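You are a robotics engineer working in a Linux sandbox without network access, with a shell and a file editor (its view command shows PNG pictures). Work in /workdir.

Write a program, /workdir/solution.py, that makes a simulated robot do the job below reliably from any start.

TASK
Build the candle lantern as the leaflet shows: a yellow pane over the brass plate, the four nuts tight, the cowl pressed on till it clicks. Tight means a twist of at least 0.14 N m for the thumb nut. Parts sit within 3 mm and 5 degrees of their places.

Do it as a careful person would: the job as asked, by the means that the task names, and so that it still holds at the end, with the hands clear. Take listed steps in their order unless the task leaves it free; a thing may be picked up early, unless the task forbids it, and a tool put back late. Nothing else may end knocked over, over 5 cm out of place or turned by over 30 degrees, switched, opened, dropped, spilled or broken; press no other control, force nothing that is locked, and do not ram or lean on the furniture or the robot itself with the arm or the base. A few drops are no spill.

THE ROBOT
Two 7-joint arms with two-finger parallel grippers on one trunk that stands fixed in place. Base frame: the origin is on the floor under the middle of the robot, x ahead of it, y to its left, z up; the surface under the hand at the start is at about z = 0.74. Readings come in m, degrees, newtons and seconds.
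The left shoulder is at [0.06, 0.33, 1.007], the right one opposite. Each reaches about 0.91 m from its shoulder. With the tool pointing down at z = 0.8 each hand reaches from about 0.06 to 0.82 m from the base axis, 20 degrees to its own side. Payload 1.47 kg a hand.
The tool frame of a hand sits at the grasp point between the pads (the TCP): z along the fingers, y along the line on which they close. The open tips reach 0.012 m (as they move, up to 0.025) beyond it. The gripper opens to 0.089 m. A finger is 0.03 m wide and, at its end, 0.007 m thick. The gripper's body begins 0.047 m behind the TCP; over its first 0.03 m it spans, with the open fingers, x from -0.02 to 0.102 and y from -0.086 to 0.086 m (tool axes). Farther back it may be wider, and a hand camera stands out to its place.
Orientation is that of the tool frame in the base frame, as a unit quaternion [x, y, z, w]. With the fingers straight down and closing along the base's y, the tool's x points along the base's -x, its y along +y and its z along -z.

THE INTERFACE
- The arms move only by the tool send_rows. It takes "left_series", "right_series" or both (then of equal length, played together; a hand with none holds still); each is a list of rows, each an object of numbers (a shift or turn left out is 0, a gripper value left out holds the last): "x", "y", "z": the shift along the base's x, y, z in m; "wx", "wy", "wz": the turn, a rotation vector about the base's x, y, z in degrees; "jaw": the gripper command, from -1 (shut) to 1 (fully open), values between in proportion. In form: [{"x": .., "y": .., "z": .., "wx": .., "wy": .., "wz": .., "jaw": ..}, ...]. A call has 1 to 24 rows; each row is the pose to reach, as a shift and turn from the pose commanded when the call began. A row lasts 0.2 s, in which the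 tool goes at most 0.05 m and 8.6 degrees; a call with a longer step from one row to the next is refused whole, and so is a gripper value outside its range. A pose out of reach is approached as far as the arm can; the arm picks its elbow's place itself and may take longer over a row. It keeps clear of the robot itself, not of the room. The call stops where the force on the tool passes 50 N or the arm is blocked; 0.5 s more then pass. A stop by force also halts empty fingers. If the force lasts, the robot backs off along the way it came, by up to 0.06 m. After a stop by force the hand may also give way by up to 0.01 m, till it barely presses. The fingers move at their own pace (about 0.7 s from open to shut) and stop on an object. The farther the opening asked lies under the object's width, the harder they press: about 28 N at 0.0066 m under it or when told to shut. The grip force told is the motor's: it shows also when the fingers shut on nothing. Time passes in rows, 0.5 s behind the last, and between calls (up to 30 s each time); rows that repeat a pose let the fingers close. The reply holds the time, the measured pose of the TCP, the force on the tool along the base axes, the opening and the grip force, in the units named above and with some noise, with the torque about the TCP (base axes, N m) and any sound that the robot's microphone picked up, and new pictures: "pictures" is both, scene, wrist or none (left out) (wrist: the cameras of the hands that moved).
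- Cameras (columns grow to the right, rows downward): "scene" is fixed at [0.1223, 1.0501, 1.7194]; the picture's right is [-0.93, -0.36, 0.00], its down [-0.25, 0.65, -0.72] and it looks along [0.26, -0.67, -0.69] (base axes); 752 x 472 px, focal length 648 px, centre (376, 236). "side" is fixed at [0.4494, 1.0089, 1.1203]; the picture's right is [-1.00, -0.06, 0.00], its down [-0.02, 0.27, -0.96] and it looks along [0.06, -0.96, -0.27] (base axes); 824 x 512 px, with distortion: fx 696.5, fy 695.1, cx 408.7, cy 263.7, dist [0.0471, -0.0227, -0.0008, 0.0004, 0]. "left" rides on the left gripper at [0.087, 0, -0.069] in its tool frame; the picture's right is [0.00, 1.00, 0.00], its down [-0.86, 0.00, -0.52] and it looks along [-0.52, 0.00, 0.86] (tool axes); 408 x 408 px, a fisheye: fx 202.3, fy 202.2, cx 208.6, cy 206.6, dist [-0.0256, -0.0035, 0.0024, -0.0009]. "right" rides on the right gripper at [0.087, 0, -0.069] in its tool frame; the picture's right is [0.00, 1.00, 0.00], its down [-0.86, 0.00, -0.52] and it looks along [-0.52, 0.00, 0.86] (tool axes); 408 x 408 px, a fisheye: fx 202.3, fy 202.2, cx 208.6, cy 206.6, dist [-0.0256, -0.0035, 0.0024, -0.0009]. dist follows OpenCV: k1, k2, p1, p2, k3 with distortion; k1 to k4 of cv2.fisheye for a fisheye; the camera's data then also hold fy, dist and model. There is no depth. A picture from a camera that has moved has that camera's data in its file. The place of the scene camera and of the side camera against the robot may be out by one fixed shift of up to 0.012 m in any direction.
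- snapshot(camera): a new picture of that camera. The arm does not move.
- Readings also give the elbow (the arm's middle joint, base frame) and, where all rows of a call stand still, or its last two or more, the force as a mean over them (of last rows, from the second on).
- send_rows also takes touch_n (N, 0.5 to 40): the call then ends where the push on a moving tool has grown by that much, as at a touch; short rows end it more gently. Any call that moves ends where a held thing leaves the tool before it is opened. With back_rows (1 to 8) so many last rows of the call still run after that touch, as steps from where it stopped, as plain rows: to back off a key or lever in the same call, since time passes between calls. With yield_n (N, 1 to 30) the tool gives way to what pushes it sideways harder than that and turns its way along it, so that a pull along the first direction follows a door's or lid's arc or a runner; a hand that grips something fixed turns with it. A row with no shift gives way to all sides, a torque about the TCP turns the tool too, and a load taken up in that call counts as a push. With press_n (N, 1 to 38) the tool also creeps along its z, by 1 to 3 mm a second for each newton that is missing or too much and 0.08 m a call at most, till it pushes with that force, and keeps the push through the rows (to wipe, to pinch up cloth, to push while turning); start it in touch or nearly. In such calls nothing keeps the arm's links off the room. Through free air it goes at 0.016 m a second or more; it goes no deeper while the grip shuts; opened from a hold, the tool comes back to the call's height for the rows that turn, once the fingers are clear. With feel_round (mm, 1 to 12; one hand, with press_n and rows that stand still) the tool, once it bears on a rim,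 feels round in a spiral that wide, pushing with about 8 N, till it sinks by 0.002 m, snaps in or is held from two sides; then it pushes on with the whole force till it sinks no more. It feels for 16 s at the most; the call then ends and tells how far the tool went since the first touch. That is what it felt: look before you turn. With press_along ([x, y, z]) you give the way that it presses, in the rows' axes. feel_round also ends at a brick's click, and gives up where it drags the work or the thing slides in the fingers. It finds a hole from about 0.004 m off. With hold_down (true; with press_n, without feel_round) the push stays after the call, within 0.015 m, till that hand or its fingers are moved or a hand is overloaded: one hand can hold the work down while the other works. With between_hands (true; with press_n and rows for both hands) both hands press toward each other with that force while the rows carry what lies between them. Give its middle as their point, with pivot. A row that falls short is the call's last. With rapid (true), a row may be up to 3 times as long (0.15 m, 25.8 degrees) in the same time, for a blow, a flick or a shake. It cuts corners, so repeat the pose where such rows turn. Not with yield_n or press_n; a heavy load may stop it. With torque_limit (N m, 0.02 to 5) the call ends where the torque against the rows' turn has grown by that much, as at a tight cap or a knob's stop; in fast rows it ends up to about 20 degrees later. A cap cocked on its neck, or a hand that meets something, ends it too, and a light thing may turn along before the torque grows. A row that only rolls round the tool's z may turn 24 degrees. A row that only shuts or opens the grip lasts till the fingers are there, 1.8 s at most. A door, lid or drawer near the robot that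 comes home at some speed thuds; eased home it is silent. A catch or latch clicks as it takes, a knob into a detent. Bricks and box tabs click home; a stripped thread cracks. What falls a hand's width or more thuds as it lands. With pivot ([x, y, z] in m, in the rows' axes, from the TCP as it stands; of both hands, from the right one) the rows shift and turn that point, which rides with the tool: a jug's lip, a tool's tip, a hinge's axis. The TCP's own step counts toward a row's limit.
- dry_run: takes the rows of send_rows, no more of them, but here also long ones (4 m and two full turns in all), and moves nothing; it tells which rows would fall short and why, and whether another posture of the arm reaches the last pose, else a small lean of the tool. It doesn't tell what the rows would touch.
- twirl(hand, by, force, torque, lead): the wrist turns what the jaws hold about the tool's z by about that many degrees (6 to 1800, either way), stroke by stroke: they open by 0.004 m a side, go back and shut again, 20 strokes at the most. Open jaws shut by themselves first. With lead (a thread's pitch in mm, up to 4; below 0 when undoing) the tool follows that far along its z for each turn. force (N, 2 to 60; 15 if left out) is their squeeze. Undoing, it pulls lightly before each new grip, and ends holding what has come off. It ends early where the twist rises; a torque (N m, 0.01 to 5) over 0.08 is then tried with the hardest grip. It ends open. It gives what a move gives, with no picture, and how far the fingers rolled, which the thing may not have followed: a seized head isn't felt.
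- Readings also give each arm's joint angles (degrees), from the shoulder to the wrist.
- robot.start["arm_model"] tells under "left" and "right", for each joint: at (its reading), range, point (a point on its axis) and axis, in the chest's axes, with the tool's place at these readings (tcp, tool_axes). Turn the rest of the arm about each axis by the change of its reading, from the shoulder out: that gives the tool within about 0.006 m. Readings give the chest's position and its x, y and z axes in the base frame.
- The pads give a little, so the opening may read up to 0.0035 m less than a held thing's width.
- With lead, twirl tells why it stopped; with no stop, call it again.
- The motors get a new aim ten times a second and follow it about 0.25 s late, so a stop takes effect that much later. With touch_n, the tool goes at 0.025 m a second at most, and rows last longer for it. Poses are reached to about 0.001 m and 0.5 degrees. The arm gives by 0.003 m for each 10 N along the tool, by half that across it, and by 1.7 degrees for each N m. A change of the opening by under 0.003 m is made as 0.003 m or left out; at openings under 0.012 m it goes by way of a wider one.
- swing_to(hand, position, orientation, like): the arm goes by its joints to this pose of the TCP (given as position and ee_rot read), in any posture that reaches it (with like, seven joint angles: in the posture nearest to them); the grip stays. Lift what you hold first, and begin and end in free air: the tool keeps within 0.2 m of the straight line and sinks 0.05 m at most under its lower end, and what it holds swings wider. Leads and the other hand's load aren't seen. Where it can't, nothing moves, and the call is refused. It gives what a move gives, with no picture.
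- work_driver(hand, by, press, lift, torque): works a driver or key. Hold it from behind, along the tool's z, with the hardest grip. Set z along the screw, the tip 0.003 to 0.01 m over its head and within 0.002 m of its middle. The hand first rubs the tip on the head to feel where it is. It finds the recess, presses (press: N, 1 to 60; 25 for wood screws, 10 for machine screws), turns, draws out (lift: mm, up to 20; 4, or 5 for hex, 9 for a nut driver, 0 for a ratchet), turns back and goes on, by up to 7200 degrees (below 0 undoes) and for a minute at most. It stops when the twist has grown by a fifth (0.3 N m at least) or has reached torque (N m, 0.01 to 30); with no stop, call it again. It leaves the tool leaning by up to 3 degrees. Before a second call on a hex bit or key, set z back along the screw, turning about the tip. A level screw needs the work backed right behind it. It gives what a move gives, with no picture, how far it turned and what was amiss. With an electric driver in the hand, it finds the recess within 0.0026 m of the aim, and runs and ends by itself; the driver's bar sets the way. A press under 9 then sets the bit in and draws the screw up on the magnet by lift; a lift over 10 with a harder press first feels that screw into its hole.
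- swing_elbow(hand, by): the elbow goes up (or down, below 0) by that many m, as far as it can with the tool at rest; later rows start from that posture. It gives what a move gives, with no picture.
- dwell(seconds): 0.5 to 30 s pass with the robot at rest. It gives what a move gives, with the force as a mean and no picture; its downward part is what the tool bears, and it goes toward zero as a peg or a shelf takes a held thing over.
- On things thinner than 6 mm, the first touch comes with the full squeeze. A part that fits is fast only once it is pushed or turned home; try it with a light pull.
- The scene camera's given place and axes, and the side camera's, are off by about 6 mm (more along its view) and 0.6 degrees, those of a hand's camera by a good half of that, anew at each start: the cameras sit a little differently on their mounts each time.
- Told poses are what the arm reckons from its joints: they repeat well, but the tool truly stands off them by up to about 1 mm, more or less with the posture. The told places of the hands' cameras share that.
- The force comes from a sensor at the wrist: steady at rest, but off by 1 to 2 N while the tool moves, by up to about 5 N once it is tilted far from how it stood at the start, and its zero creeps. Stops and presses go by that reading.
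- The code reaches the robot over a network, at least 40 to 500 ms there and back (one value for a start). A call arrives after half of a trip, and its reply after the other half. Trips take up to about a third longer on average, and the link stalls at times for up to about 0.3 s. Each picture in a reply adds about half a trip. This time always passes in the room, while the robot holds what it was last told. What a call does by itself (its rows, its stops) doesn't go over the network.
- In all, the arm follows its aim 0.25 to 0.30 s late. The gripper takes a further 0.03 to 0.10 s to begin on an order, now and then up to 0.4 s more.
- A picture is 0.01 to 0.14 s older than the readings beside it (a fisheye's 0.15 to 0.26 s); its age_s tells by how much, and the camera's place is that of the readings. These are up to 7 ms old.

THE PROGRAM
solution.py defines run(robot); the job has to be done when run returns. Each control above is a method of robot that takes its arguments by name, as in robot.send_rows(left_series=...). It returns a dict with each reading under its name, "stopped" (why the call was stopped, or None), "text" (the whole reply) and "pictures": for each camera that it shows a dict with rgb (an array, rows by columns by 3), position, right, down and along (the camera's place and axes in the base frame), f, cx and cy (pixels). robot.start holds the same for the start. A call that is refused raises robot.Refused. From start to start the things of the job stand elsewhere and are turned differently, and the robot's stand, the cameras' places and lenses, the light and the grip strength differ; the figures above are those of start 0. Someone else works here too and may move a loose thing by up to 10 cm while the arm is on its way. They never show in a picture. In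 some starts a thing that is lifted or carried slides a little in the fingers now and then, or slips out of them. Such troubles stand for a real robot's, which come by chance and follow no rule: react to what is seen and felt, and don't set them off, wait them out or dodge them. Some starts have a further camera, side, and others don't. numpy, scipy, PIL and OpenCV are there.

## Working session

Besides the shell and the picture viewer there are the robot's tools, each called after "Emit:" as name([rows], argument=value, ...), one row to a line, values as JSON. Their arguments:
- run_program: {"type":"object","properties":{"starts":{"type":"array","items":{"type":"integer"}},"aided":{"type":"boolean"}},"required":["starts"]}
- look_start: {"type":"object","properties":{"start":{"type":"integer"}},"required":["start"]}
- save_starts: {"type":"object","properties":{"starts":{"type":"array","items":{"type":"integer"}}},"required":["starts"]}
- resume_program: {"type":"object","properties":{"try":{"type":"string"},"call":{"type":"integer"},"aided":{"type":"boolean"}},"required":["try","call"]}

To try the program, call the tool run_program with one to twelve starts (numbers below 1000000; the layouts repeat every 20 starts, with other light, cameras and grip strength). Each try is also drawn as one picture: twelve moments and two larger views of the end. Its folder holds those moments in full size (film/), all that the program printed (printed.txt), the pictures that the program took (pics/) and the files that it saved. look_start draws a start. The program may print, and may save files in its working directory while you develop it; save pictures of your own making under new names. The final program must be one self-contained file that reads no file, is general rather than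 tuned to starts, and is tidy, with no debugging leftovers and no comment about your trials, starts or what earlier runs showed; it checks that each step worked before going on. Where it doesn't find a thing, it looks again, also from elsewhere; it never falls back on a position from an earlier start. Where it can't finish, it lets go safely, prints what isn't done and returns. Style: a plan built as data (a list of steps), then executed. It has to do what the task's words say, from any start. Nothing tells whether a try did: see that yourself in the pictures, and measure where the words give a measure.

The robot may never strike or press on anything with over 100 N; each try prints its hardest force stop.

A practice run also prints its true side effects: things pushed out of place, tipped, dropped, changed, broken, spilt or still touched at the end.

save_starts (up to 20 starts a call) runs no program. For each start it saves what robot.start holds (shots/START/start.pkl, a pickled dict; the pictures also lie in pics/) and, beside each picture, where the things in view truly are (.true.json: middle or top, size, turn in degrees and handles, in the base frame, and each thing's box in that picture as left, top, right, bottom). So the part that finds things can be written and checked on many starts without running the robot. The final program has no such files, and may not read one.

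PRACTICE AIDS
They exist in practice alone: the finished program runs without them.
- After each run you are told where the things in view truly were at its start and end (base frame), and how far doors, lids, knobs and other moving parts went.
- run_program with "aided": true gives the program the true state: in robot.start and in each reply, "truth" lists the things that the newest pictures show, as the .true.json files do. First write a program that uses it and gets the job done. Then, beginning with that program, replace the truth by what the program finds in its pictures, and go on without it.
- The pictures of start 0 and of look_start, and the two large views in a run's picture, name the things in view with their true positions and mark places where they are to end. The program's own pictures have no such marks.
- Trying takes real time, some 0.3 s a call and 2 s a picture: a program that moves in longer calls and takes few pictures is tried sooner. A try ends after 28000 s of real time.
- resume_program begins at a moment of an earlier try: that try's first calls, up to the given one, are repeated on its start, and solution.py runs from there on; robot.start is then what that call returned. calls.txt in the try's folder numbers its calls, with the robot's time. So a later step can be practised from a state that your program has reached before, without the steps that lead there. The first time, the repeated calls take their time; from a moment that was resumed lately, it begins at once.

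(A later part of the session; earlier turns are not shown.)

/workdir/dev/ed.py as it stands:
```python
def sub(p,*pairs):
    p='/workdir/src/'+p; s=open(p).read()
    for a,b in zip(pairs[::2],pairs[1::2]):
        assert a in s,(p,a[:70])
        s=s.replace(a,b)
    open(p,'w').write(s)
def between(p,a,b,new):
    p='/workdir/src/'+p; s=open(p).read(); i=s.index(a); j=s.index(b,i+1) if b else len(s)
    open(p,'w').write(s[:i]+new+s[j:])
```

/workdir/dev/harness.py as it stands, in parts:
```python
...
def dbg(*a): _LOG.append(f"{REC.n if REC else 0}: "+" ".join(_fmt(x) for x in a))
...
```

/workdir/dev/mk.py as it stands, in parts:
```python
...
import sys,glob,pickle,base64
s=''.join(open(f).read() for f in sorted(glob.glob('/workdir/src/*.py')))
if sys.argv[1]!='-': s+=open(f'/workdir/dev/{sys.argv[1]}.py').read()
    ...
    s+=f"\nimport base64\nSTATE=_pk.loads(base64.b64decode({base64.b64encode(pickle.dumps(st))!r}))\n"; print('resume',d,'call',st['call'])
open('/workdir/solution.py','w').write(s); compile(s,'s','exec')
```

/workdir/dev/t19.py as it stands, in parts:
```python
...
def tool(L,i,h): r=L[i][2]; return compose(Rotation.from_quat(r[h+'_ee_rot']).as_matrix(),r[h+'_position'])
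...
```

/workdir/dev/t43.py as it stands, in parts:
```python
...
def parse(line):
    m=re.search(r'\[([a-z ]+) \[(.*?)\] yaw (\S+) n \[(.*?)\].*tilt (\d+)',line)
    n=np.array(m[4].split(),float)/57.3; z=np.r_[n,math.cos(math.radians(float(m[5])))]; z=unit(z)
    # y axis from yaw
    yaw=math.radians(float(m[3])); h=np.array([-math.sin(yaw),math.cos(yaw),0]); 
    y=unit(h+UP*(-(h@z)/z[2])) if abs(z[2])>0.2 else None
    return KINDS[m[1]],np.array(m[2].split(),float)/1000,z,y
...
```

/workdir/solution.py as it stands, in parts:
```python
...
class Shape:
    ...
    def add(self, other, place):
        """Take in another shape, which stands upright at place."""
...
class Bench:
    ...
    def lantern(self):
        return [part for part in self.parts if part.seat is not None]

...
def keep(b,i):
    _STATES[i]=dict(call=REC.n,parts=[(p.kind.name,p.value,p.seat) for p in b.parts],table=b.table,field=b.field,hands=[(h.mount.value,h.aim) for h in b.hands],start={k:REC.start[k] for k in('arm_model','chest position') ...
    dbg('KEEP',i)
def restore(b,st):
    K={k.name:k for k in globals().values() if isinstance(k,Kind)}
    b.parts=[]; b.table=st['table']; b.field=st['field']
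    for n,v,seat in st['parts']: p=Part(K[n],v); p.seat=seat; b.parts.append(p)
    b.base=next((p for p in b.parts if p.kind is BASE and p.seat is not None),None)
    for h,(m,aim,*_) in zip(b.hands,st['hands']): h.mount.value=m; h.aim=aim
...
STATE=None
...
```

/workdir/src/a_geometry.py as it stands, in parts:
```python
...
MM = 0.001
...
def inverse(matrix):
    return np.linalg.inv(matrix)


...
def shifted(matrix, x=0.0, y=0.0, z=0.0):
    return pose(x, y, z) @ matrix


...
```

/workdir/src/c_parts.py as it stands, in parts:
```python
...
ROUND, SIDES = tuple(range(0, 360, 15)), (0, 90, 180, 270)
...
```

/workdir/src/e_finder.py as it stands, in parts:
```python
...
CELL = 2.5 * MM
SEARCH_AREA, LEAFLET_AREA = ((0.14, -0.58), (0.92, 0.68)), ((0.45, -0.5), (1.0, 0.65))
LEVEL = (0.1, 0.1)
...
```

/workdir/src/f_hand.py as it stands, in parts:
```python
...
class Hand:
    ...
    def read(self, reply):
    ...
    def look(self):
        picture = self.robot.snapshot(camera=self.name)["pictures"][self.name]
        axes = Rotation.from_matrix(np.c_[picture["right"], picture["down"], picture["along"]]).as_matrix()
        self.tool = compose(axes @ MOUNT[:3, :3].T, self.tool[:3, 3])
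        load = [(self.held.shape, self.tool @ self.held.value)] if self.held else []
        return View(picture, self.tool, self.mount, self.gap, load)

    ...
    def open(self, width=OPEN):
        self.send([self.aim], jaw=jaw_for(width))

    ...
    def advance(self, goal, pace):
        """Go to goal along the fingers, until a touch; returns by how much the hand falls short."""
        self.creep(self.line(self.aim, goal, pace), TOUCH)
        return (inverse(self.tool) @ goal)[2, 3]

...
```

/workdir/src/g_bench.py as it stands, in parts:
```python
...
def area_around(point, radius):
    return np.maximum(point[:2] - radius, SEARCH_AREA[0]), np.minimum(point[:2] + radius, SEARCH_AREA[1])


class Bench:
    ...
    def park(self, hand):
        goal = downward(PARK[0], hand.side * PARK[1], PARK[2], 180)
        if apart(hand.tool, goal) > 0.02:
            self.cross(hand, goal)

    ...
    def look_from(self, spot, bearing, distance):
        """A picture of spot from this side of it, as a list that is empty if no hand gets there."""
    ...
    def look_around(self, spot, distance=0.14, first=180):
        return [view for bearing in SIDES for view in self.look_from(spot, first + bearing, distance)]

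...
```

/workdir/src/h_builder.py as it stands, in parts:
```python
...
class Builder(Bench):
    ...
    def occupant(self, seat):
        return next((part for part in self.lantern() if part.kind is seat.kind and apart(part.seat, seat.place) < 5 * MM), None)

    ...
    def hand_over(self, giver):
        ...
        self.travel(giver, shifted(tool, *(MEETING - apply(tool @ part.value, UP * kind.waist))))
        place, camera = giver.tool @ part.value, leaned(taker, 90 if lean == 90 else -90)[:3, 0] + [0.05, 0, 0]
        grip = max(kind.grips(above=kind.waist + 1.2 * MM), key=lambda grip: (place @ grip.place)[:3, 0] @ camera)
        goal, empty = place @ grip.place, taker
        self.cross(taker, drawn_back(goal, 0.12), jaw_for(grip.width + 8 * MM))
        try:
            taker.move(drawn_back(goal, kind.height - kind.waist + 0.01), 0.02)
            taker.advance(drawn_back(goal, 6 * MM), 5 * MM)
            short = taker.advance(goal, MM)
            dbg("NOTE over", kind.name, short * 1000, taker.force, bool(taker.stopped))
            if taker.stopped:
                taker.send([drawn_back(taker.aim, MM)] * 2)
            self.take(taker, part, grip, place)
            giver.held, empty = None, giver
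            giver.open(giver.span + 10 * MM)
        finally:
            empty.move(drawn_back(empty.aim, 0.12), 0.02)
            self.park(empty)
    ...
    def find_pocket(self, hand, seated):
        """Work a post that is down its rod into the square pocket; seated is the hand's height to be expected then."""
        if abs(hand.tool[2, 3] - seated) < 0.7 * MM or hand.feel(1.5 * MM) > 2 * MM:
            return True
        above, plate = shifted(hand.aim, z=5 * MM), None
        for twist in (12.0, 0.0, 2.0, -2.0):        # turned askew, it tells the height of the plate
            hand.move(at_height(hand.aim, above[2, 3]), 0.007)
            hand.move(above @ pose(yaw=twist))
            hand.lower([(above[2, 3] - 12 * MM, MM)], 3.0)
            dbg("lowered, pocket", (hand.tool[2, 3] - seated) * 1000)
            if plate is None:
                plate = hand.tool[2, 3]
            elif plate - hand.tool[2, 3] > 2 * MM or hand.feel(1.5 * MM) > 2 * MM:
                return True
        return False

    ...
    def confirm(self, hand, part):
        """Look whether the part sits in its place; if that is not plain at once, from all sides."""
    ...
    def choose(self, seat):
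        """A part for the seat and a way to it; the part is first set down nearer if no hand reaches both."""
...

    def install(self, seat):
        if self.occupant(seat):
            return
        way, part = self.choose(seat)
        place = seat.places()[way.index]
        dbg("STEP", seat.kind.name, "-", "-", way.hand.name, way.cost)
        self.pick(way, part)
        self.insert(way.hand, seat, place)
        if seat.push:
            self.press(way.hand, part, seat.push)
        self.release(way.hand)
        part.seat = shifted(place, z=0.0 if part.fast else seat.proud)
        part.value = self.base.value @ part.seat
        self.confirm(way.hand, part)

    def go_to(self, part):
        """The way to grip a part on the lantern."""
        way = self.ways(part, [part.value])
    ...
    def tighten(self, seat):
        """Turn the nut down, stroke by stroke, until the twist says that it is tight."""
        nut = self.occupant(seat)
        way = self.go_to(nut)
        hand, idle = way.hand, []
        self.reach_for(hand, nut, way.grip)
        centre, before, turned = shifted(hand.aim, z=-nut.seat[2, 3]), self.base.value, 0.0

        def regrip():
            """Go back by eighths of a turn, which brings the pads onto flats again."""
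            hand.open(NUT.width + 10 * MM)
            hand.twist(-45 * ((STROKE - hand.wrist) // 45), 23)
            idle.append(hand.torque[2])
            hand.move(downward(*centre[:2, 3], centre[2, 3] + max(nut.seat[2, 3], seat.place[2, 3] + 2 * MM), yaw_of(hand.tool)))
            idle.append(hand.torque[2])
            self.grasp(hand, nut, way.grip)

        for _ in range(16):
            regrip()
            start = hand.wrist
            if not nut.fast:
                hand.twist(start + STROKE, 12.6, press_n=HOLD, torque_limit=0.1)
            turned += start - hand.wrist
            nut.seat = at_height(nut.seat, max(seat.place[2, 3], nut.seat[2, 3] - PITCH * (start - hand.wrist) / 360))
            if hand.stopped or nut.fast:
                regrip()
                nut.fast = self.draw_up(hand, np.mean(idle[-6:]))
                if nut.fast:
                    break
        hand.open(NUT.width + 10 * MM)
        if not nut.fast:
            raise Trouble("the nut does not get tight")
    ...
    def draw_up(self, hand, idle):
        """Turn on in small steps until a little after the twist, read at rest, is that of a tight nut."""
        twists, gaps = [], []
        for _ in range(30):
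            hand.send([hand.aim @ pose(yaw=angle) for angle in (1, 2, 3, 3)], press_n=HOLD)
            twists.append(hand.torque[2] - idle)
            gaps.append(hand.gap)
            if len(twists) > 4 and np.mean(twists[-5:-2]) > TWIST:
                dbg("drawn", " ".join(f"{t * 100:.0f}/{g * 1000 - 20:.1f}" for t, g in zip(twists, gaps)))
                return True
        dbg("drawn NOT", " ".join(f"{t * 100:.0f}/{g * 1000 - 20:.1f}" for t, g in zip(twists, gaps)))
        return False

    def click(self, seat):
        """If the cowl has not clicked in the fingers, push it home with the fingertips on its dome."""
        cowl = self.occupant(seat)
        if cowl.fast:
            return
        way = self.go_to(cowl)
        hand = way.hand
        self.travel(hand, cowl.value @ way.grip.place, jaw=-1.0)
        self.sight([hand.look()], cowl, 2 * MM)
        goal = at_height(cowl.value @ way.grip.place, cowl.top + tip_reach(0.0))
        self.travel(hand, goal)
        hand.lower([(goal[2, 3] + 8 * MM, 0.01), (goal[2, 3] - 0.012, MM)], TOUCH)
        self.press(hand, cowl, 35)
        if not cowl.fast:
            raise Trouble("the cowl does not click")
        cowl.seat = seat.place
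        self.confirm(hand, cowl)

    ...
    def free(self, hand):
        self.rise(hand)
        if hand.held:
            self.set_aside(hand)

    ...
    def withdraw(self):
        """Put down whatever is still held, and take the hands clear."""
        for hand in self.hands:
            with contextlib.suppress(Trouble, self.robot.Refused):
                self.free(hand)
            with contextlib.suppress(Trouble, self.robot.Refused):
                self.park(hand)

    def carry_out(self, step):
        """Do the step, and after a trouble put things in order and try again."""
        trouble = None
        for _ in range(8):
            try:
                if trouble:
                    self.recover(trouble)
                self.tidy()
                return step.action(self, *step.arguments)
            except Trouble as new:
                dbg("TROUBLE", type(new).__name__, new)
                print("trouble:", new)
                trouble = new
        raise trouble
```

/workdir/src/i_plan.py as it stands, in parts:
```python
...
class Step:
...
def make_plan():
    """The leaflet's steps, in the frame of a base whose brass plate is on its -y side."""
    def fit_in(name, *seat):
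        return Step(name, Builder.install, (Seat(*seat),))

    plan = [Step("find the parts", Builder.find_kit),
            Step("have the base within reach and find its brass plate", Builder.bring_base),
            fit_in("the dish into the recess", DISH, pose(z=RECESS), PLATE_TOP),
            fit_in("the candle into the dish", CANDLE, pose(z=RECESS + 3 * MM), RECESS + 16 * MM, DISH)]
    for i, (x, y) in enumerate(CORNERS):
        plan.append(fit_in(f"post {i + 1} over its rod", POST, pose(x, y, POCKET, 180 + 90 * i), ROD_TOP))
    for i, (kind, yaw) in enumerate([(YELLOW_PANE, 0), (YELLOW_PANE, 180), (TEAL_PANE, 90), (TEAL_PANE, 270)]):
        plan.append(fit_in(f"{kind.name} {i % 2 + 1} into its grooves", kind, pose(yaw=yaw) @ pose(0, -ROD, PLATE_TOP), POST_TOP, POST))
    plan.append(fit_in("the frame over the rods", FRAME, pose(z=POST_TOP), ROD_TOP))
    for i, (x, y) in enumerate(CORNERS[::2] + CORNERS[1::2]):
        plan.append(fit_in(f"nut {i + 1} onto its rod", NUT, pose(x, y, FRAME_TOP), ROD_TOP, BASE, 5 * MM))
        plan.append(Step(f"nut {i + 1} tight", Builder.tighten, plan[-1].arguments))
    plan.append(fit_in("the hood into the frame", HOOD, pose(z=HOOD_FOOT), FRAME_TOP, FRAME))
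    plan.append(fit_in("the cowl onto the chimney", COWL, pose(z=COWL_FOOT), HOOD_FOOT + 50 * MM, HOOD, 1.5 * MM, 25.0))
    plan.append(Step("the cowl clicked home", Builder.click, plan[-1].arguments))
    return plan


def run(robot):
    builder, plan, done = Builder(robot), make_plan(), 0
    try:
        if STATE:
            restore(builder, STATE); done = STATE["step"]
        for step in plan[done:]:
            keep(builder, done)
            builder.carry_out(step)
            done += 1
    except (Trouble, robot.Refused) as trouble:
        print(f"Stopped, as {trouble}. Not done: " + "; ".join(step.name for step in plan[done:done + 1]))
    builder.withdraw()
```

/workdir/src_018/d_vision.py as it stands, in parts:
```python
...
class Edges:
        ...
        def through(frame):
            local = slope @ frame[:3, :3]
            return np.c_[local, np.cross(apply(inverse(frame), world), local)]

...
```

```bash
cd /workdir && python - <<'E'
exec(open('dev/ed.py').read())
sub('e_finder.py','((0.14, -0.58), (0.92, 0.68))','((0.14, -0.58), (0.84, 0.68))')
sub('g_bench.py',
'''    return np.maximum(point[:2] - radius, SEARCH_AREA[0]), np.minimum(point[:2] + radius, SEARCH_AREA[1])''',
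'''    middle = np.clip(point[:2], *SEARCH_AREA)
    return np.clip(middle - radius, *SEARCH_AREA), np.clip(middle + radius, *SEARCH_AREA)''',
'''        return [view for bearing in SIDES for view in self.look_from(spot, first + bearing, distance)]''',
'''        """Pictures of spot from all sides, or from where the hands are if they get to none."""
        views = [view for bearing in SIDES for view in self.look_from(spot, first + bearing, distance)]
        return views or [hand.look() for hand in self.hands]''')
sub('h_builder.py',
'''        if abs(hand.tool[2, 3] - seated) < 0.7 * MM or''','''        if -1.2 * MM < hand.tool[2, 3] - seated < 0.8 * MM or''',
'''    def install(self, seat):
        if self.occupant(seat):
            return
        way, part = self.choose(seat)''','''    def install(self, seat):
        """See that the seat has its part, and return that."""
        if self.occupant(seat):
            return self.occupant(seat)
        way, part = self.choose(seat)''',
'''        self.confirm(way.hand, part)

    def go_to''','''        self.confirm(way.hand, part)
        return part

    def go_to''',
'nut = self.occupant(seat)','nut = self.install(seat)',
'cowl = self.occupant(seat)','cowl = self.install(seat)',
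'''            with contextlib.suppress(Trouble, self.robot.Refused):
                self.free(hand)
            with contextlib.suppress(Trouble, self.robot.Refused):
                self.park(hand)''','''            with contextlib.suppress(Exception):
                self.free(hand)
            with contextlib.suppress(Exception):
                self.park(hand)''',
'''            except Trouble as new:
                dbg("TROUBLE", type(new).__name__, new)''','''            except Exception as new:
                dbg("TROUBLE", type(new).__name__, new, "" if isinstance(new, Trouble) else _tb.format_exc())''')
sub('i_plan.py','except (Trouble, robot.Refused) as trouble:','except Exception as trouble:','plan[done:done + 1]','plan[done:]')
E
cat src/a_geometry.py src/b_shapes.py src/c_parts.py; sed -n 130,260p src/d_vision.py
```

```text
import contextlib
import functools
import itertools
import math
from dataclasses import dataclass, field

import cv2
import numpy as np
from scipy import ndimage
from scipy.spatial.transform import Rotation

# ---------------------------------------------------------------------------
# Poses: 4 x 4 matrices, lengths in metres, angles in degrees
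# ---------------------------------------------------------------------------

MM = 0.001
UP = np.array([0.0, 0.0, 1.0])
FLIP = np.diag([-1.0, 1.0, -1.0, 1.0])


def pose(x=0.0, y=0.0, z=0.0, yaw=0.0):
    c, s = math.cos(math.radians(yaw)), math.sin(math.radians(yaw))
    return np.array([[c, -s, 0, x], [s, c, 0, y], [0, 0, 1, z], [0, 0, 0, 1.0]])


def downward(x, y, z, yaw):
    """A tool pose with the fingers straight down; at yaw 0 the camera is on the robot's side."""
    return pose(x, y, z, yaw) @ FLIP


def compose(rotation, position):
    matrix = np.eye(4)
    matrix[:3, :3], matrix[:3, 3] = rotation, position
    return matrix


def turn(vector):
    """The pose that only turns, by a rotation vector in degrees."""
    return compose(Rotation.from_rotvec(vector, degrees=True).as_matrix(), 0.0)


def inverse(matrix):
    return np.linalg.inv(matrix)


def apply(matrix, points):
    return np.asarray(points) @ matrix[:3, :3].T + matrix[:3, 3]


def shifted(matrix, x=0.0, y=0.0, z=0.0):
    return pose(x, y, z) @ matrix


def at_height(matrix, z):
    return shifted(matrix, z=z - matrix[2, 3])


def yaw_of(matrix):
    return math.degrees(math.atan2(-matrix[0, 1], matrix[1, 1]))


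def tilt_of(matrix):
    return math.degrees(math.acos(min(1.0, max(-1.0, matrix[2, 2]))))


def lean_of(tool):
    return 180.0 - tilt_of(tool)


def unleaned(tool):
    return downward(*tool[:3, 3], yaw_of(tool))


def drawn_back(tool, distance):
    return tool @ pose(z=-distance)


def wrap(angle, period=360.0):
    return (angle + period / 2) % period - period / 2


def difference(goal, start):
    """Shift and rotation vector (degrees), in base axes, that lead from start to goal."""
    rotation = Rotation.from_matrix(goal[:3, :3] @ start[:3, :3].T)
    return goal[:3, 3] - start[:3, 3], rotation.as_rotvec(degrees=True)


def nudged(matrix, step):
    """The pose after a step (shift, rotation vector in radians) along its own axes."""
    return matrix @ compose(Rotation.from_rotvec(step[3:]).as_matrix(), step[:3])


def offset_from(reference, matrix):
    """The inverse of nudged."""
    local = inverse(reference) @ matrix
    return np.r_[local[:3, 3], Rotation.from_matrix(local[:3, :3]).as_rotvec()]


def unit(vectors):
    return vectors / np.maximum(np.linalg.norm(vectors, axis=-1, keepdims=True), 1e-12)


def apart(a, b):
    """The distance between two poses, seen from above."""
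    return float(np.linalg.norm(a[:2, 3] - b[:2, 3]))


# ---------------------------------------------------------------------------
# Shapes: convex solids (for hiding and clearance) and the edges that a camera sees
# ---------------------------------------------------------------------------

TABLE, WOOD, BRASS, TIN, WAX, COPPER, BLACK, YELLOW, TEAL, HOLE, PALE, THREAD, GREY, PAPER, ROBOT = range(15)


def rectangle(half_x, half_y, x=0.0, y=0.0):
    return np.array([[x + half_x, y + half_y], [x - half_x, y + half_y],
                     [x - half_x, y - half_y], [x + half_x, y - half_y]])


def polygon(radius, x=0.0, y=0.0, sides=20):
    angles = np.arange(sides) * 2 * np.pi / sides
    return np.c_[x + radius * np.cos(angles), y + radius * np.sin(angles)]


class Shape:
    """A rigid thing in its own frame, whose origin is the middle of its foot."""

    def __init__(self):
        self.solids, self.lines, self.rings, self.drums = [], [], [], []

    def solid(self, material, low, z0, z1, high=None, smooth=False):
        """A convex solid between the outline low at z0 and the outline high at z1."""
        a = np.c_[low, np.full(len(low), z0)]
        b = np.c_[low if high is None else high, np.full(len(low), z1)]
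        sides = unit(np.cross(np.roll(a, -1, 0) - a, b - a))
        normals = np.vstack([UP, -UP, sides])
        offsets = np.r_[z1, -z0, (sides * a).sum(1)]
        faces = np.round((normals + 1) * 2) @ [1, 5, 25]
        if smooth:
            faces[2:] = 125
        corners = np.vstack([a, b])
        middle = corners.mean(0)
        radius = np.linalg.norm(corners - middle, axis=1).max()
        self.solids.append((material, normals, offsets, faces, middle, radius, corners))
        return self

    def outline(self, points, z):
        loop = np.c_[points, np.full(len(points), z)]
        self.lines += list(zip(loop, np.roll(loop, -1, 0)))
        return self

    def cage(self, low, z0, z1, high=None):
        high = low if high is None else high
        self.lines += [(np.r_[a, z0], np.r_[b, z1]) for a, b in zip(low, high)]
        return self.outline(low, z0).outline(high, z1)

    def block(self, material, low, z0, z1, high=None):
        return self.solid(material, low, z0, z1, high).cage(low, z0, z1, high)

    def ring(self, radius, z, x=0.0, y=0.0):
        self.rings.append((x, y, z, radius))
        return self

    def drum(self, material, radius, z0, z1, x=0.0, y=0.0, rims=True):
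        self.solid(material, polygon(radius, x, y, 24 if radius > 5 * MM else 10), z0, z1, smooth=True)
        self.drums.append((x, y, z0, z1, radius))
        return self.ring(radius, z0, x, y).ring(radius, z1, x, y) if rims else self

    def add(self, other, place):
        """Take in another shape, which stands upright at place."""
        rotation, shift = place[:3, :3], place[:3, 3]
        for material, normals, offsets, faces, middle, radius, corners in other.solids:
            normals = normals @ rotation.T
            self.solids.append((material, normals, offsets + normals @ shift, faces,
                                apply(place, middle), radius, apply(place, corners)))
        self.lines += [(apply(place, a), apply(place, b)) for a, b in other.lines]
        self.rings += [(*apply(place, ring[:3]), ring[3]) for ring in other.rings]
        self.drums += [(*apply(place, (x, y, z0)), z1 + shift[2], radius) for x, y, z0, z1, radius in other.drums]
        return self

    def distance(self, points):
        """Roughly how far points are outside the shape."""
        return np.min([(points @ normals.T - offsets).max(1) for _, normals, offsets, *_ in self.solids], 0)

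    def corners(self):
        return np.vstack([solid[6] for solid in self.solids])

    def surface(self):
        """Points strewn evenly over the outside, and the normals there."""
        corners, skin = self.corners(), 0.5 * MM
        points = np.random.default_rng(0).uniform(corners.min(0) - skin, corners.max(0) + skin, (40000, 3))
        points = points[np.abs(self.distance(points) - skin / 2) < skin / 2][:360]
        slopes = [self.distance(points + 1e-6 * axis) - self.distance(points) for axis in np.eye(3)]
        return points, unit(np.transpose(slopes))

    def edge_points(self, eye, step):
        """Points along all edges for a camera at eye, their directions, and the edge that each is on."""
        lines = list(self.lines)
        for x, y, z0, z1, radius in self.drums:
            distance = math.hypot(eye[0] - x, eye[1] - y)
            if distance > 1.2 * radius:
                for sign in (1, -1):
                    angle = math.atan2(eye[1] - y, eye[0] - x) + sign * math.acos(radius / distance)
                    foot = [x + radius * math.cos(angle), y + radius * math.sin(angle)]
                    lines.append((np.r_[foot, z0], np.r_[foot, z1]))
        points, directions = [], []
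        for a, b in lines:
            count = max(1, round(math.dist(a, b) / step))
            points.append(a + np.outer((np.arange(count) + 0.5) / count, b - a))
            directions.append(np.tile(unit(b - a), (count, 1)))
        for x, y, z, radius in self.rings:
            count = 6 * max(2, round(radius / step))
            for spokes in np.split(np.c_[polygon(1.0, sides=count), np.zeros(count)], 6):
                points.append([x, y, z] + radius * spokes)
                directions.append(np.cross(UP, spokes))
        labels = np.repeat(np.arange(len(points)), [len(edge) for edge in points])
        return np.vstack(points), np.vstack(directions), labels


def cast(scene, eye, rays):
    """Distance, material and face of what each ray meets first; scene lists (shape, pose)."""
    depth = np.full(len(rays), np.inf)
    material = np.full(len(rays), TABLE)
    face = np.zeros(len(rays))
    for shape, place in scene:
        origin, local = apply(inverse(place), eye), rays @ place[:3, :3]
        for kind, normals, offsets, faces, middle, radius, _ in shape.solids:
            to_middle = middle - origin
            along = local @ to_middle
            near = np.flatnonzero((to_middle @ to_middle - along ** 2 < radius ** 2) & (along > -radius))
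            if not len(near):
                continue
            slope = local[near] @ normals.T
            slope[np.abs(slope) < 1e-9] = 1e-9
            reach = (offsets - normals @ origin) / slope
            entries = np.where(slope < 0, reach, -np.inf)
            entry = entries.max(1)
            hit = (entry < np.where(slope > 0, reach, np.inf).min(1)) & (entry > 0) & (entry < depth[near])
            index = near[hit]
            depth[index], material[index], face[index] = entry[hit], kind, faces[entries[hit].argmax(1)]
    return depth, material, face



# ---------------------------------------------------------------------------
# The kit and the gripper
# ---------------------------------------------------------------------------

TABLE_HEIGHT = 0.74
HALF, PLATE_TOP, ROD, ROD_TOP = 62 * MM, 16 * MM, 46 * MM, 123 * MM
POST_LENGTH, PANE_HEIGHT, FRAME_THICKNESS = 90 * MM, 86 * MM, 10 * MM
CORNERS = [(ROD, ROD), (-ROD, ROD), (-ROD, -ROD), (ROD, -ROD)]
FILM = 0.05 * MM


def square(half, x=0.0, y=0.0):
    return rectangle(half, half, x, y)


def base_shape():
    shape = Shape().block(WOOD, square(HALF), 0, PLATE_TOP)
    for x, y in CORNERS:
        shape.drum(BRASS, 2.05 * MM, PLATE_TOP, 111 * MM, x, y, rims=False)
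        shape.drum(THREAD, 2.45 * MM, 111 * MM, ROD_TOP - MM, x, y)
    return shape


def post_shape():
    """The grooves are in the faces towards +x and +y."""
    h, w, d = 10 * MM, 2.22 * MM, 6 * MM
    shape = Shape()
    for x0, x1, y0, y1 in [(-h, d, -h, d), (d, h, -h, -w), (d, h, w, h), (-h, -w, d, h), (w, d, d, h)]:
        shape.solid(WOOD, rectangle((x1 - x0) / 2, (y1 - y0) / 2, (x0 + x1) / 2, (y0 + y1) / 2), 0, POST_LENGTH)
    section = [(h, h), (w, h), (w, d), (-w, d), (-w, h), (-h, h), (-h, -h), (h, -h), (h, -w), (d, -w), (d, w), (h, w)]
    shape.cage(np.array(section), 0, POST_LENGTH)
    return shape.solid(HOLE, polygon(3.1 * MM), -FILM, POST_LENGTH + FILM).ring(3.1 * MM, POST_LENGTH)


def pane_shape(colour):
    chamfer = 3 * MM
    wide, narrow = rectangle(39.4 * MM, 1.4 * MM), rectangle(39.4 * MM - chamfer, 1.4 * MM)
    shape = Shape().block(colour, narrow, 0, chamfer, wide).block(colour, wide, PANE_HEIGHT - chamfer, PANE_HEIGHT, narrow)
    shape.lines += [(np.r_[corner, chamfer], np.r_[corner, PANE_HEIGHT - chamfer]) for corner in wide]
    return shape.solid(colour, wide, chamfer, PANE_HEIGHT - chamfer)


def frame_shape():
    window, shape = 32 * MM, Shape()
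    for middle in ((HALF + window) / 2, -(HALF + window) / 2):
        shape.solid(WOOD, rectangle((HALF - window) / 2, HALF, middle, 0), 0, FRAME_THICKNESS)
        shape.solid(WOOD, rectangle(window, (HALF - window) / 2, 0, middle), 0, FRAME_THICKNESS)
    for x, y in CORNERS:
        hole = square(3.35 * MM, x, y)
        shape.solid(HOLE, hole, 0, FRAME_THICKNESS + FILM).outline(hole, FRAME_THICKNESS)
    return shape.cage(square(HALF), 0, FRAME_THICKNESS).cage(square(window), 0, FRAME_THICKNESS)


def nut_shape():
    shape = Shape().drum(BRASS, 7 * MM, 0, 4 * MM).drum(BRASS, 11 * MM, 4 * MM, 14 * MM)
    return shape.solid(HOLE, polygon(2.5 * MM), -FILM, 14 * MM + FILM).ring(2.5 * MM, 14 * MM)


def hood_shape():
    shape = Shape().block(COPPER, square(30.5 * MM), 0, 6 * MM).block(COPPER, square(35 * MM), 6 * MM, 8.3 * MM)
    shape.block(COPPER, square(35 * MM), 8.3 * MM, 30 * MM, square(13 * MM))
    return shape.drum(COPPER, 11.8 * MM, 30 * MM, 49.3 * MM)


def cowl_shape():
    shape = Shape().drum(BLACK, 15 * MM, 0, 8.3 * MM).drum(BLACK, 17.7 * MM, 8.3 * MM, 18 * MM)
    return shape.solid(BLACK, polygon(17.7 * MM), 18 * MM, 24 * MM, polygon(3 * MM), smooth=True)


def dish_shape():
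    shape = Shape().drum(TIN, 23 * MM, 0.7 * MM, 16 * MM)
    return shape.solid(GREY, polygon(20 * MM, sides=32), 3 * MM, 16 * MM + FILM).ring(20 * MM, 16 * MM)


def candle_shape():
    return Shape().drum(WAX, 18.6 * MM, 2.4 * MM, 44.5 * MM)


def post_rack_shape():
    shape = Shape().block(PALE, rectangle(102 * MM, 18.5 * MM), 0, 10 * MM)
    for x in (-75, -25, 25, 75):
        shape.drum(BRASS, 2 * MM, 10 * MM, 30 * MM, x * MM)
    return shape


def tip_reach(gap):
    """How far the fingertips stand beyond the TCP at this opening."""
    return float(np.interp(gap, [0, 0.022, 0.036, 0.049, 0.067, 0.078, 0.089],
                           [0.0247, 0.0253, 0.0246, 0.023, 0.0194, 0.0163, 0.0125]))


@functools.lru_cache(64)
def gripper_shape(gap):
    """The fingers with their links, the body and the camera, in the tool frame."""
    tip = tip_reach(gap)
    shape = Shape()
    for side in (1, -1):
        def slab(half_x, inner, outer):
            return rectangle(half_x, (outer - inner) / 2, 0, side * ((gap + inner + outer) / 2))

        shape.solid(ROBOT, slab(0.016, 0.0, 0.0075), tip - 0.04, tip)
        shape.solid(ROBOT, slab(0.016, 0.003, 0.012), tip - 0.05, tip - 0.009)
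        shape.solid(ROBOT, slab(0.02, 0.004, 0.052 - 0.12 * gap), -0.08, -0.035)
        shape.solid(ROBOT, slab(0.02, 0.004, 0.05), -0.04, tip - 0.038, slab(0.018, 0.004, 0.02))
    shape.solid(ROBOT, rectangle(0.04, 0.05), -0.075, -0.045, rectangle(0.022, 0.05))
    shape.solid(ROBOT, rectangle(0.04, 0.05), -0.25, -0.075)
    shape.solid(ROBOT, rectangle(0.02, 0.018, 0.086), -0.25, -0.05)
    return shape.solid(ROBOT, rectangle(0.068, 0.03, 0.008), -0.25, -0.09)


def leaflet_shape():
    """The leaflet and the room behind it; its lower edge runs along y, and it leans back towards +x."""
    return Shape().block(PAPER, rectangle(0.12, 0.205, 0.12), 0, 0.26, rectangle(0.05, 0.205, 0.19))


@dataclass(eq=False)
class Grip:
    """A pose of the tool in the frame of a part."""
    place: np.ndarray
    width: float            # between the pads
    room: float = 16 * MM   # how much wider the fingers open to pass the part
    doubt: float = 0.0      # counts against it when a grip is chosen


def can_stand(tool, width):
    """Whether a part can be stood on the table by a tool that has this pose in the part's frame."""
    return lean_of(tool) < MOST_LEAN and apply(tool, gripper_shape(width).corners())[:, 2].min() > -5 * MM


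ROUND, SIDES = tuple(range(0, 360, 15)), (0, 90, 180, 270)
MOST_LEAN = 46.0
SIDEWAYS = turn([0, -90, 0])


def grips_round(tips, width, headings, *more):
    """The grips whose fingertips have the pose tips, turned about the part's axis."""
    return [Grip(pose(yaw=heading) @ drawn_back(tips, tip_reach(width)), width, *more) for heading in headings]


def side_grips(width, waist, digs, headings=ROUND, room=12 * MM):
    """Grips that leave the part free above its waist; the fingertips pass its axis by one of digs, best by the first."""
    return [grip for rank, dig in enumerate(digs) for grip in
            grips_round(pose(-dig * MM, 0, waist * MM - 15 * MM) @ SIDEWAYS @ pose(yaw=180), width * MM, headings, room, 3.0 + 3 * rank)]


def foot_grips(width, waist, headings=ROUND):
    return grips_round(pose(z=waist * MM), width * MM, headings, 16 * MM, 3.0)


@dataclass(eq=False)
class Kind:
    """A sort of part: how it is recognised, and how it is gripped."""
    name: str
    shape: Shape
    colour: int
    level: float            # the height at which its section tells it best
    period: float           # the turn about the upright after which it is the same again; 0 if it is round
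    count: int = 1
    width: float = 0.0      # between the pads
    tips: float = 0.0       # the fingertips' height above its foot
    headings: tuple = ROUND
    offsets: tuple = (0.0,)
    stand: float = 0.0      # the height of its foot in its rack
    waist: float = 0.0      # the height that parts the fingers of two hands when one gives it to the other
    odd_grips: list = ()    # for when it lies on its side or upside down
    flip_axis: tuple = ()   # half a turn about this axis leaves it the same
    parallax: float = 0.0   # what the camera's slanted view puts its aim out by, along the tool's x

    def __post_init__(self):
        self.height = self.shape.corners()[:, 2].max()
        self.centre = UP * self.height / 2
        self.flips = [np.eye(4)]
        if self.flip_axis:
            self.flips.append(pose(*self.centre) @ turn(180 * unit(np.array(self.flip_axis))) @ pose(*-self.centre))

    def grips(self, lean=0.0, above=0.0):
        """Its grips from above, with the fingertips no lower than above."""
        tips = max(above, self.tips) + 0.015 * abs(math.sin(math.radians(lean)))
        return [grip for offset in self.offsets
                for grip in grips_round(downward(0, offset, tips, 0) @ turn([0, lean, 0]), self.width, self.headings)]

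    def pinches(self):
        """Grips from every direction on any two of its sides, for where there is no room for the others."""
        grips, points, room = [], self.shape.edge_points(self.centre, MM)[0], 8 * MM
        for heading, angle in itertools.product(SIDES if self.period else ROUND[::2], ROUND):
            frame = pose(yaw=heading) @ turn([0, angle, 0])
            local = apply(inverse(frame), points)
            width = round(np.ptp(local[:, 1]), 4)
            x, _, z = local[np.abs(local[:, 1]) > width / 2 - 0.2 * MM].T       # what the pads can touch
            offsets = np.linspace(x.min() - 2 * MM, x.max() + 2 * MM, 3 + int(np.ptp(x) / 0.03))
            for offset, dig in itertools.product(offsets, (20, 13, 7)):
                padded = np.abs(x - offset) < 14 * MM
                place = frame @ pose(offset, 0, z[padded].min(initial=1.0) + dig * MM - tip_reach(width))
                if padded.any() and width < 0.08 and gripper_shape(width + room).distance(apply(inverse(place), points[::4])).min() > MM:
                    grips.append(Grip(place, width, room, 17 - dig / 4 + 2 * (offset in offsets[[0, -1]]) - 4 * can_stand(place, width)))
        return sorted(grips, key=lambda grip: grip.doubt)


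DIAGONAL = ROD * math.sqrt(2)
PANE = dict(level=72 * MM, period=180, count=2, width=3 * MM, tips=50 * MM, headings=(0, 180), stand=8 * MM,
            waist=48 * MM, flip_axis=(0, 1, 0),
            odd_grips=[*side_grips(78.8, 48, (7, 2.8), (90, 270), 7 * MM), *side_grips(78.8, 28, (7, 2.8), (90, 270), 7 * MM),
                       *side_grips(3, 46, (-15, -28), (0, 180))])
BASE = Kind("base", base_shape(), WOOD, 10 * MM, 90, 1, 4.5 * MM, 85 * MM, (45, 135, 225, 315), (DIAGONAL, -DIAGONAL))
DISH = Kind("dish", dish_shape(), GREY, 13 * MM, 0, 1, 46 * MM, 6 * MM,
            waist=7.5 * MM, odd_grips=side_grips(46, 7.5, (10,)) + foot_grips(46, 7.5))
CANDLE = Kind("candle", candle_shape(), WAX, 30 * MM, 0, 1, 38 * MM, 17 * MM,
              waist=21 * MM, odd_grips=side_grips(38, 21, (12, 5)) + foot_grips(38, 21))
POST = Kind("post", post_shape(), WOOD, 70 * MM, 360, 4, 20 * MM, 52 * MM, SIDES, stand=10 * MM, waist=48 * MM, flip_axis=(1, 1, 0),
            odd_grips=side_grips(20, 48, (7, 0), SIDES) + side_grips(20, 22, (7, 0), SIDES))
YELLOW_PANE = Kind("yellow pane", pane_shape(YELLOW), YELLOW, **PANE)
TEAL_PANE = Kind("teal pane", pane_shape(TEAL), TEAL, **PANE)
FRAME = Kind("frame", frame_shape(), WOOD, 7 * MM, 90, 1, 30 * MM, 1.5 * MM, SIDES, (47 * MM, -47 * MM), flip_axis=(1, 1, 0),
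             odd_grips=grips_round(pose(36 * MM, 0, 5 * MM) @ SIDEWAYS @ pose(yaw=90), 10 * MM, SIDES, 16 * MM, 3.0))
NUT = Kind("nut", nut_shape(), BRASS, 10 * MM, 0, 4, 22 * MM, 3.5 * MM,
           waist=8.5 * MM, odd_grips=side_grips(22, 8.5, (7,)) + foot_grips(22, 8.5), parallax=0.8 * MM)
HOOD = Kind("hood", hood_shape(), COPPER, 8 * MM, 90, 1, 24 * MM, 33 * MM,
            waist=18 * MM, odd_grips=side_grips(70, 18, (0, -15), SIDES) + foot_grips(70, 18, SIDES))
COWL = Kind("cowl", cowl_shape(), BLACK, 13 * MM, 0, 1, 36 * MM, 5 * MM,
            waist=12 * MM, odd_grips=side_grips(36, 12, (7, 3)) + foot_grips(36, 12), parallax=-0.5 * MM)
LEAFLET = Kind("leaflet", leaflet_shape(), PAPER, 3 * MM, 180)
POST_RACK = Kind("post rack", post_rack_shape(), PALE, 0, 180)
PANE_RACK = Kind("pane rack", Shape().block(PALE, rectangle(44.5 * MM, 68 * MM), 0, 20 * MM), PALE, 0, 180)
PANES, RACKS = (YELLOW_PANE, TEAL_PANE), (POST_RACK, PANE_RACK)
        self.view, self.body = view, body
        place, eye = body.place(view), view.eye
        step = 2.0 * math.dist(eye, apply(place, body.shape.corners().mean(0))) / view.focal[0]
        self.points, self.directions, labels = body.shape.edge_points(apply(inverse(place), eye), step)
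        world, pixels, normals = self.locate()
        distance = np.linalg.norm(world - eye, axis=1)
        seen = view.inside(pixels) & (cast(scene, eye, (world - eye) / distance[:, None])[0] > distance - 1.2 * MM)
        probes = pixels[seen, None] + np.array([-2.2, -0.5, 0.5, 2.2])[:, None] * normals[seen, None]
        _, material, face = cast(scene, eye, view.rays(probes.reshape(-1, 2)))
        material, face = material.reshape(-1, 4), (face + 200 * material).reshape(-1, 4)
        plain = (material[:, 0] == material[:, 1]) & (material[:, 2] == material[:, 3])
        border = material[:, 1] != material[:, 2]
        crease = (face[:, 0] == face[:, 1]) & (face[:, 2] == face[:, 3]) & (face[:, 1] != face[:, 2])
        keep = plain & (border | crease) & (material != ROBOT).all(1)
        self.points, self.directions = self.points[seen][keep], self.directions[seen][keep]
        self.border = border[keep]
        labels = labels[seen][keep]
        self.weight = 1.0 / (POINT_NOISE ** 2 + EDGE_NOISE ** 2 * np.bincount(labels)[labels])
        self.materials = material[keep, 1:3]

    def locate(self):
        place = self.body.place(self.view)
        world = apply(place, self.points)
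        pixels = self.view.project(world)
        along = unit(self.view.project(world + 1e-4 * self.directions @ place[:3, :3].T) - pixels)
        return world, pixels, np.c_[-along[:, 1], along[:, 0]]

    def strengths(self, pixels, normals, offsets):
        """How much the picture looks like the expected edge at these offsets (px) across it."""
        line = pixels[:, None] + offsets[:, None] * normals[:, None]
        rise = self.view.colours(line + 0.6 * normals[:, None]) - self.view.colours(line - 0.6 * normals[:, None])
        size = np.linalg.norm(rise, axis=2)
        before, after = (np.where((material == TABLE)[:, None, None], self.view.colours(line + side * normals[:, None]),
                                  COLOURS[material][:, None]) for material, side in zip(self.materials.T, (-2.0, 2.0)))
        agreeing = (rise * unit(after - before)).sum(2)
        return np.where(self.border[:, None], 0.7 * np.maximum(agreeing, 0.0) + 0.3 * size, size)

    def measure(self, reach):
        """Look up to reach pixels across each edge point for the edge in the picture."""
        _, pixels, self.normals = self.locate()
        offsets = np.arange(-reach - 0.5, reach + 0.51, 0.5)
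        strength = self.strengths(pixels, self.normals, offsets)
        inner = strength[:, 1:-1]
        peaks = (inner >= strength[:, :-2]) & (inner > strength[:, 2:])
        rating = peaks * inner * np.exp(-0.5 * (offsets[1:-1] / reach) ** 2)
        best, rows = rating.argmax(1) + 1, np.arange(len(pixels))
        before, peak, after = (strength[rows, best + i] for i in (-1, 0, 1))
        fine = np.clip(0.5 * (after - before) / np.maximum(2 * peak - before - after, 1e-6), -0.5, 0.5)
        self.found = pixels + (offsets[best] + 0.5 * fine)[:, None] * self.normals
        clarity = np.clip((peak - 5.0) / 25.0, 0.0, 1.0) * (rating.max(1) > 0)
        self.trust = clarity * np.where(self.border, 1.0, 0.3)

    def linearise(self):
        """The misfits (px), and how they change with a step of the body, the tool and the mount."""
        view = self.view
        world = apply(self.body.place(view), self.points)
        pixels = view.project(world)
        misfit = ((self.found - pixels) * self.normals).sum(1)
        slope = np.stack([((view.project(world + 1e-5 * axis) - pixels) * self.normals).sum(1) * 1e5
                          for axis in np.eye(3)], 1)

        def through(frame):
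            local = slope @ frame[:3, :3]
            return np.c_[local, np.cross(apply(inverse(frame), world), local)]

        terms = [(self.body, through(self.body.place(view))), (view.mount, -through(view.camera))]
        if not self.body.held:
            terms.append((view.slack, -through(view.tool @ view.slack.value)))
        return misfit, terms


def edges_of(view, bodies, others=()):
    scene = [(body.shape, body.place(view)) for body in bodies] + list(others) + [view.gripper()]
    return [edges for edges in (Edges(view, body, scene) for body in bodies) if len(edges.points)]


def likeness(view, body, others):
    """The body's edges that the picture shows just where they would be, less those that it does not."""
    edges = Edges(view, body, [(body.shape, body.place(view)), view.gripper(), *others])
    if not len(edges.points):
        return 0.0
    _, pixels, normals = edges.locate()
    strength = edges.strengths(pixels, normals, np.array([-0.7, 0.0, 0.7])).max(1)
    return float(edges.weight @ (np.clip((strength - 3.0) / 20.0, 0.0, 1.0) - 0.4)) * EDGE_NOISE ** 2


def fit(sights, extra=(), others=(), reaches=(4.0, 2.5, 1.5, 1.0)):
    """Move the bodies of sights, a list of (view, bodies), and the extra unknowns to fit the pictures.

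    Returns the covariance of each unknown. Each body is told which share of its edges was found.
    """
    bodies = list(dict.fromkeys(body for _, seen in sights for body in seen))
    unknowns = bodies + list(extra)
    slot = {unknown: slice(6 * i, 6 * i + 6) for i, unknown in enumerate(unknowns)}
    for reach in reaches:
        groups = [edges for view, seen in sights for edges in edges_of(view, seen, others)]
        for edges in groups:
            edges.measure(reach)
        for scale in (0.7 * reach, 0.45 * reach, 0.35 * reach):
            matrix, pull = np.zeros((6 * len(unknowns),) * 2), np.zeros(6 * len(unknowns))
            for unknown, where in slot.items():
                matrix[where, where] = unknown.weight
                pull[where] = -unknown.weight @ offset_from(unknown.prior, unknown.value)
            for edges in groups:
                misfit, terms = edges.linearise()
                weight = edges.weight * edges.trust / (1 + (misfit / scale) ** 2)
                terms = [(slot[unknown], jacobian) for unknown, jacobian in terms if unknown in slot]
                for where, jacobian in terms:
                    pull[where] += jacobian.T @ (weight * misfit)
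                    for where_too, jacobian_too in terms:
                        matrix[where, where_too] += jacobian.T @ (weight[:, None] * jacobian_too)
            step = np.linalg.solve(matrix, pull)
            for unknown, where in slot.items():
                unknown.value = nudged(unknown.value, step[where])
    for body in bodies:
        found = [((np.abs(edges.linearise()[0]) < 0.8) & (edges.trust > 0.15))[edges.border]
                 for edges in groups if edges.body is body]
        found = np.concatenate(found + [np.zeros(0)])
        body.count, body.support = len(found), float(found.sum() / max(len(found), 1))
    covariance = np.linalg.inv(matrix)
    return {unknown: covariance[where, where] for unknown, where in slot.items()}
```

```bash
cd /workdir && python -c "import pyflakes; print(pyflakes.__version__)"; python -c "import pylint" ; grep -n "= fit(\|return fit(\|\.count\b\|field(" src/*.py | cut -c1-160; grep -n "dbg(" src/*.py | grep -v "^[a-z_/.]*:[0-9]*: *dbg(" | cut -c1-160
```

```text
src/d_vision.py:41:        self.support, self.count = 0.0, 0
src/d_vision.py:248:        body.count, body.support = len(found), float(found.sum() / max(len(found), 1))
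src/g_bench.py:169:        return [kind for kind in KIT for _ in range(kind.count - sum(part.kind is kind for part in self.parts))]
src/g_bench.py:173:            self.parts += recognise(views, kind, self.standing(), self.missing().count(kind))
src/f_hand.py:54:        if reply.get("heard"): dbg("heard", reply["heard"])Traceback (most recent call last):
  File "<string>", line 1, in <module>
    import pyflakes; print(pyflakes.__version__)
    ^^^^^^^^^^^^^^^
ModuleNotFoundError: No module named 'pyflakes'
Traceback (most recent call last):
  File "<string>", line 1, in <module>
    import pylint
ModuleNotFoundError: No module named 'pylint'
```

```bash
cd /workdir && python - <<'E'
exec(open('dev/ed.py').read())
sub('a_geometry.py','from dataclasses import dataclass, field','from dataclasses import dataclass',
'import contextlib\n','''"""Build the candle lantern.

The hand cameras find the parts by fitting their shapes to the pictures. The leaflet's steps are a list (make_plan),
which run works through. Each step is checked by sight, touch or sound; after a trouble the robot frees its hands,
looks for what has moved or fallen, stands it up and tries the step again.
"""
import contextlib
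''')
sub('d_vision.py',
'        self.support, self.count = 0.0, 0\n','        self.support = 0.0      # the share of its edges that the last fit found in the pictures\n        self.count = 0  # dev\n',
'''    """Move the bodies of sights, a list of (view, bodies), and the extra unknowns to fit the pictures.

    Returns the covariance of each unknown. Each body is told which share of its edges was found.
    """
''','''    """Move the bodies of sights, a list of (view, bodies), and the extra unknowns to fit the pictures."""
''',
'''        body.count, body.support = len(found), float(found.sum() / max(len(found), 1))
    covariance = np.linalg.inv(matrix)
    return {unknown: covariance[where, where] for unknown, where in slot.items()}
''','''        body.support = float(found.sum() / max(len(found), 1))
        body.count = len(found)  # dev
''')
sub('f_hand.py','        if reply.get("heard"): dbg("heard", reply["heard"])\n','        if reply.get("heard"): dbg("heard", reply["heard"])  # dev\n')
sub('h_builder.py',
'''            short = taker.advance(goal, MM)
            dbg("NOTE over", kind.name, short * 1000, taker.force, bool(taker.stopped))''','''            taker.advance(goal, MM)
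            dbg("NOTE over", kind.name, (inverse(taker.tool) @ goal)[2, 3] * 1000, taker.force, bool(taker.stopped))''',
'''        centre, before, turned = shifted(hand.aim, z=-nut.seat[2, 3]), self.base.value, 0.0
''','''        centre = shifted(hand.aim, z=-nut.seat[2, 3])
        before, turned = self.base.value, 0.0  # dev
''',
'            turned += start - hand.wrist\n','            turned += start - hand.wrist  # dev\n',
'        twists, gaps = [], []\n','        twists = []\n        gaps = []  # dev\n',
'            gaps.append(hand.gap)\n','            gaps.append(hand.gap)  # dev\n',
'''                print("trouble:", new)
''','''                print(f"Trouble with {step.name}: {new}.")
''')
between('i_plan.py','def run(robot):',None,'''def run(robot):
    builder, plan = Builder(robot), make_plan()
    if STATE: restore(builder, STATE); plan = plan[STATE["step"]:]  # dev
    try:
        while plan:
            keep(builder, len(make_plan()) - len(plan))  # dev
            builder.carry_out(plan[0])
            plan.pop(0)
    except Exception as trouble:
        print(f"Stopped, as {trouble}. Not done: " + "; ".join(step.name for step in plan))
    finally:
        builder.withdraw()
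''')
sub('i_plan.py','Step("find the parts"','Step("the parts found"','Step("have the base within reach and find its brass plate"','Step("the base within reach, its brass plate found"')
sub('h_builder.py','print(f"Trouble with {step.name}: {new}.")','print(f"Trouble in step \'{step.name}\': {new}.")')
E
cat > dev/final.py <<'E'
"""build the final solution.py (no dev lines) and lint it"""
import glob,re,ast,sys,collections
s=''.join(open(f).read() for f in sorted(glob.glob('/workdir/src/*.py')))
s=''.join(l for l in s.splitlines(True) if not l.lstrip().startswith('dbg(') and not l.rstrip().endswith('# dev'))
s=re.sub(r'\n{4,}','\n\n\n',s)
s=re.sub(r'\n+(# -{20,}\n# [^\n]*\n# -{20,}\n)\n+(def |class |@)',r'\n\n\n\1\n\n\2',s)
s=re.sub(r'\n+(# -{20,}\n# [^\n]*\n# -{20,}\n)',r'\n\n\n\1',s)
out=sys.argv[1] if len(sys.argv)>1 else '/workdir/solution.py'
open(out,'w').write(s); T=ast.parse(s)
uses=collections.Counter()
for n in ast.walk(T):
    if isinstance(n,ast.Name) and isinstance(n.ctx,ast.Load): uses[n.id]+=1
    if isinstance(n,ast.Attribute) and isinstance(n.ctx,ast.Load): uses[n.attr]+=1
import builtins
defined=set(dir(builtins))
for n in ast.walk(T):
    if isinstance(n,(ast.FunctionDef,ast.ClassDef)):
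        defined.add(n.name)
        if not uses[n.name] and not n.name.startswith('__') and n.name!='run': print('unused def',n.name)
    if isinstance(n,ast.Name) and isinstance(n.ctx,ast.Store): defined.add(n.id)
    if isinstance(n,ast.arg): defined.add(n.arg)
    if isinstance(n,ast.alias):
        defined.add(n.asname or n.name)
        if not uses[n.asname or n.name]: print('unused import',n.name)
    if isinstance(n,ast.ExceptHandler) and n.name: defined.add(n.name)
    if isinstance(n,ast.Attribute) and isinstance(n.ctx,ast.Store) and not uses[n.attr]: print('unused attr',n.attr,n.lineno)
    if isinstance(n,ast.FunctionDef):
        loads={m.id for m in ast.walk(n) if isinstance(m,ast.Name) and isinstance(m.ctx,ast.Load)}
        for m in ast.walk(n):
            name=m.id if isinstance(m,ast.Name) and isinstance(m.ctx,ast.Store) else m.arg if isinstance(m,ast.arg) else None
            if name and name not in loads and name not in('_','self'): print('unused local',n.name,name,m.lineno)
for n in T.body:
    for m in ast.walk(n) if isinstance(n,ast.Assign) else ():
        if isinstance(m,ast.Name) and isinstance(m.ctx,ast.Store) and not uses[m.id]: print('unused global',m.id)
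for n in ast.walk(T):
    if isinstance(n,ast.Name) and n.id not in defined: print('UNDEFINED',n.id,n.lineno)
L=s.splitlines(); print(len(L),'lines',len(s),'bytes; longest',max(map(len,L)),'over140',sum(len(l)>140 for l in L),'over120',sum(len(l)>120 for l in L))
E
python dev/final.py /tmp/final.py; python dev/mk.py -
```

```text
unused local aim rotation 1867
2154 lines 110088 bytes; longest 144 over140 3 over120 55
```

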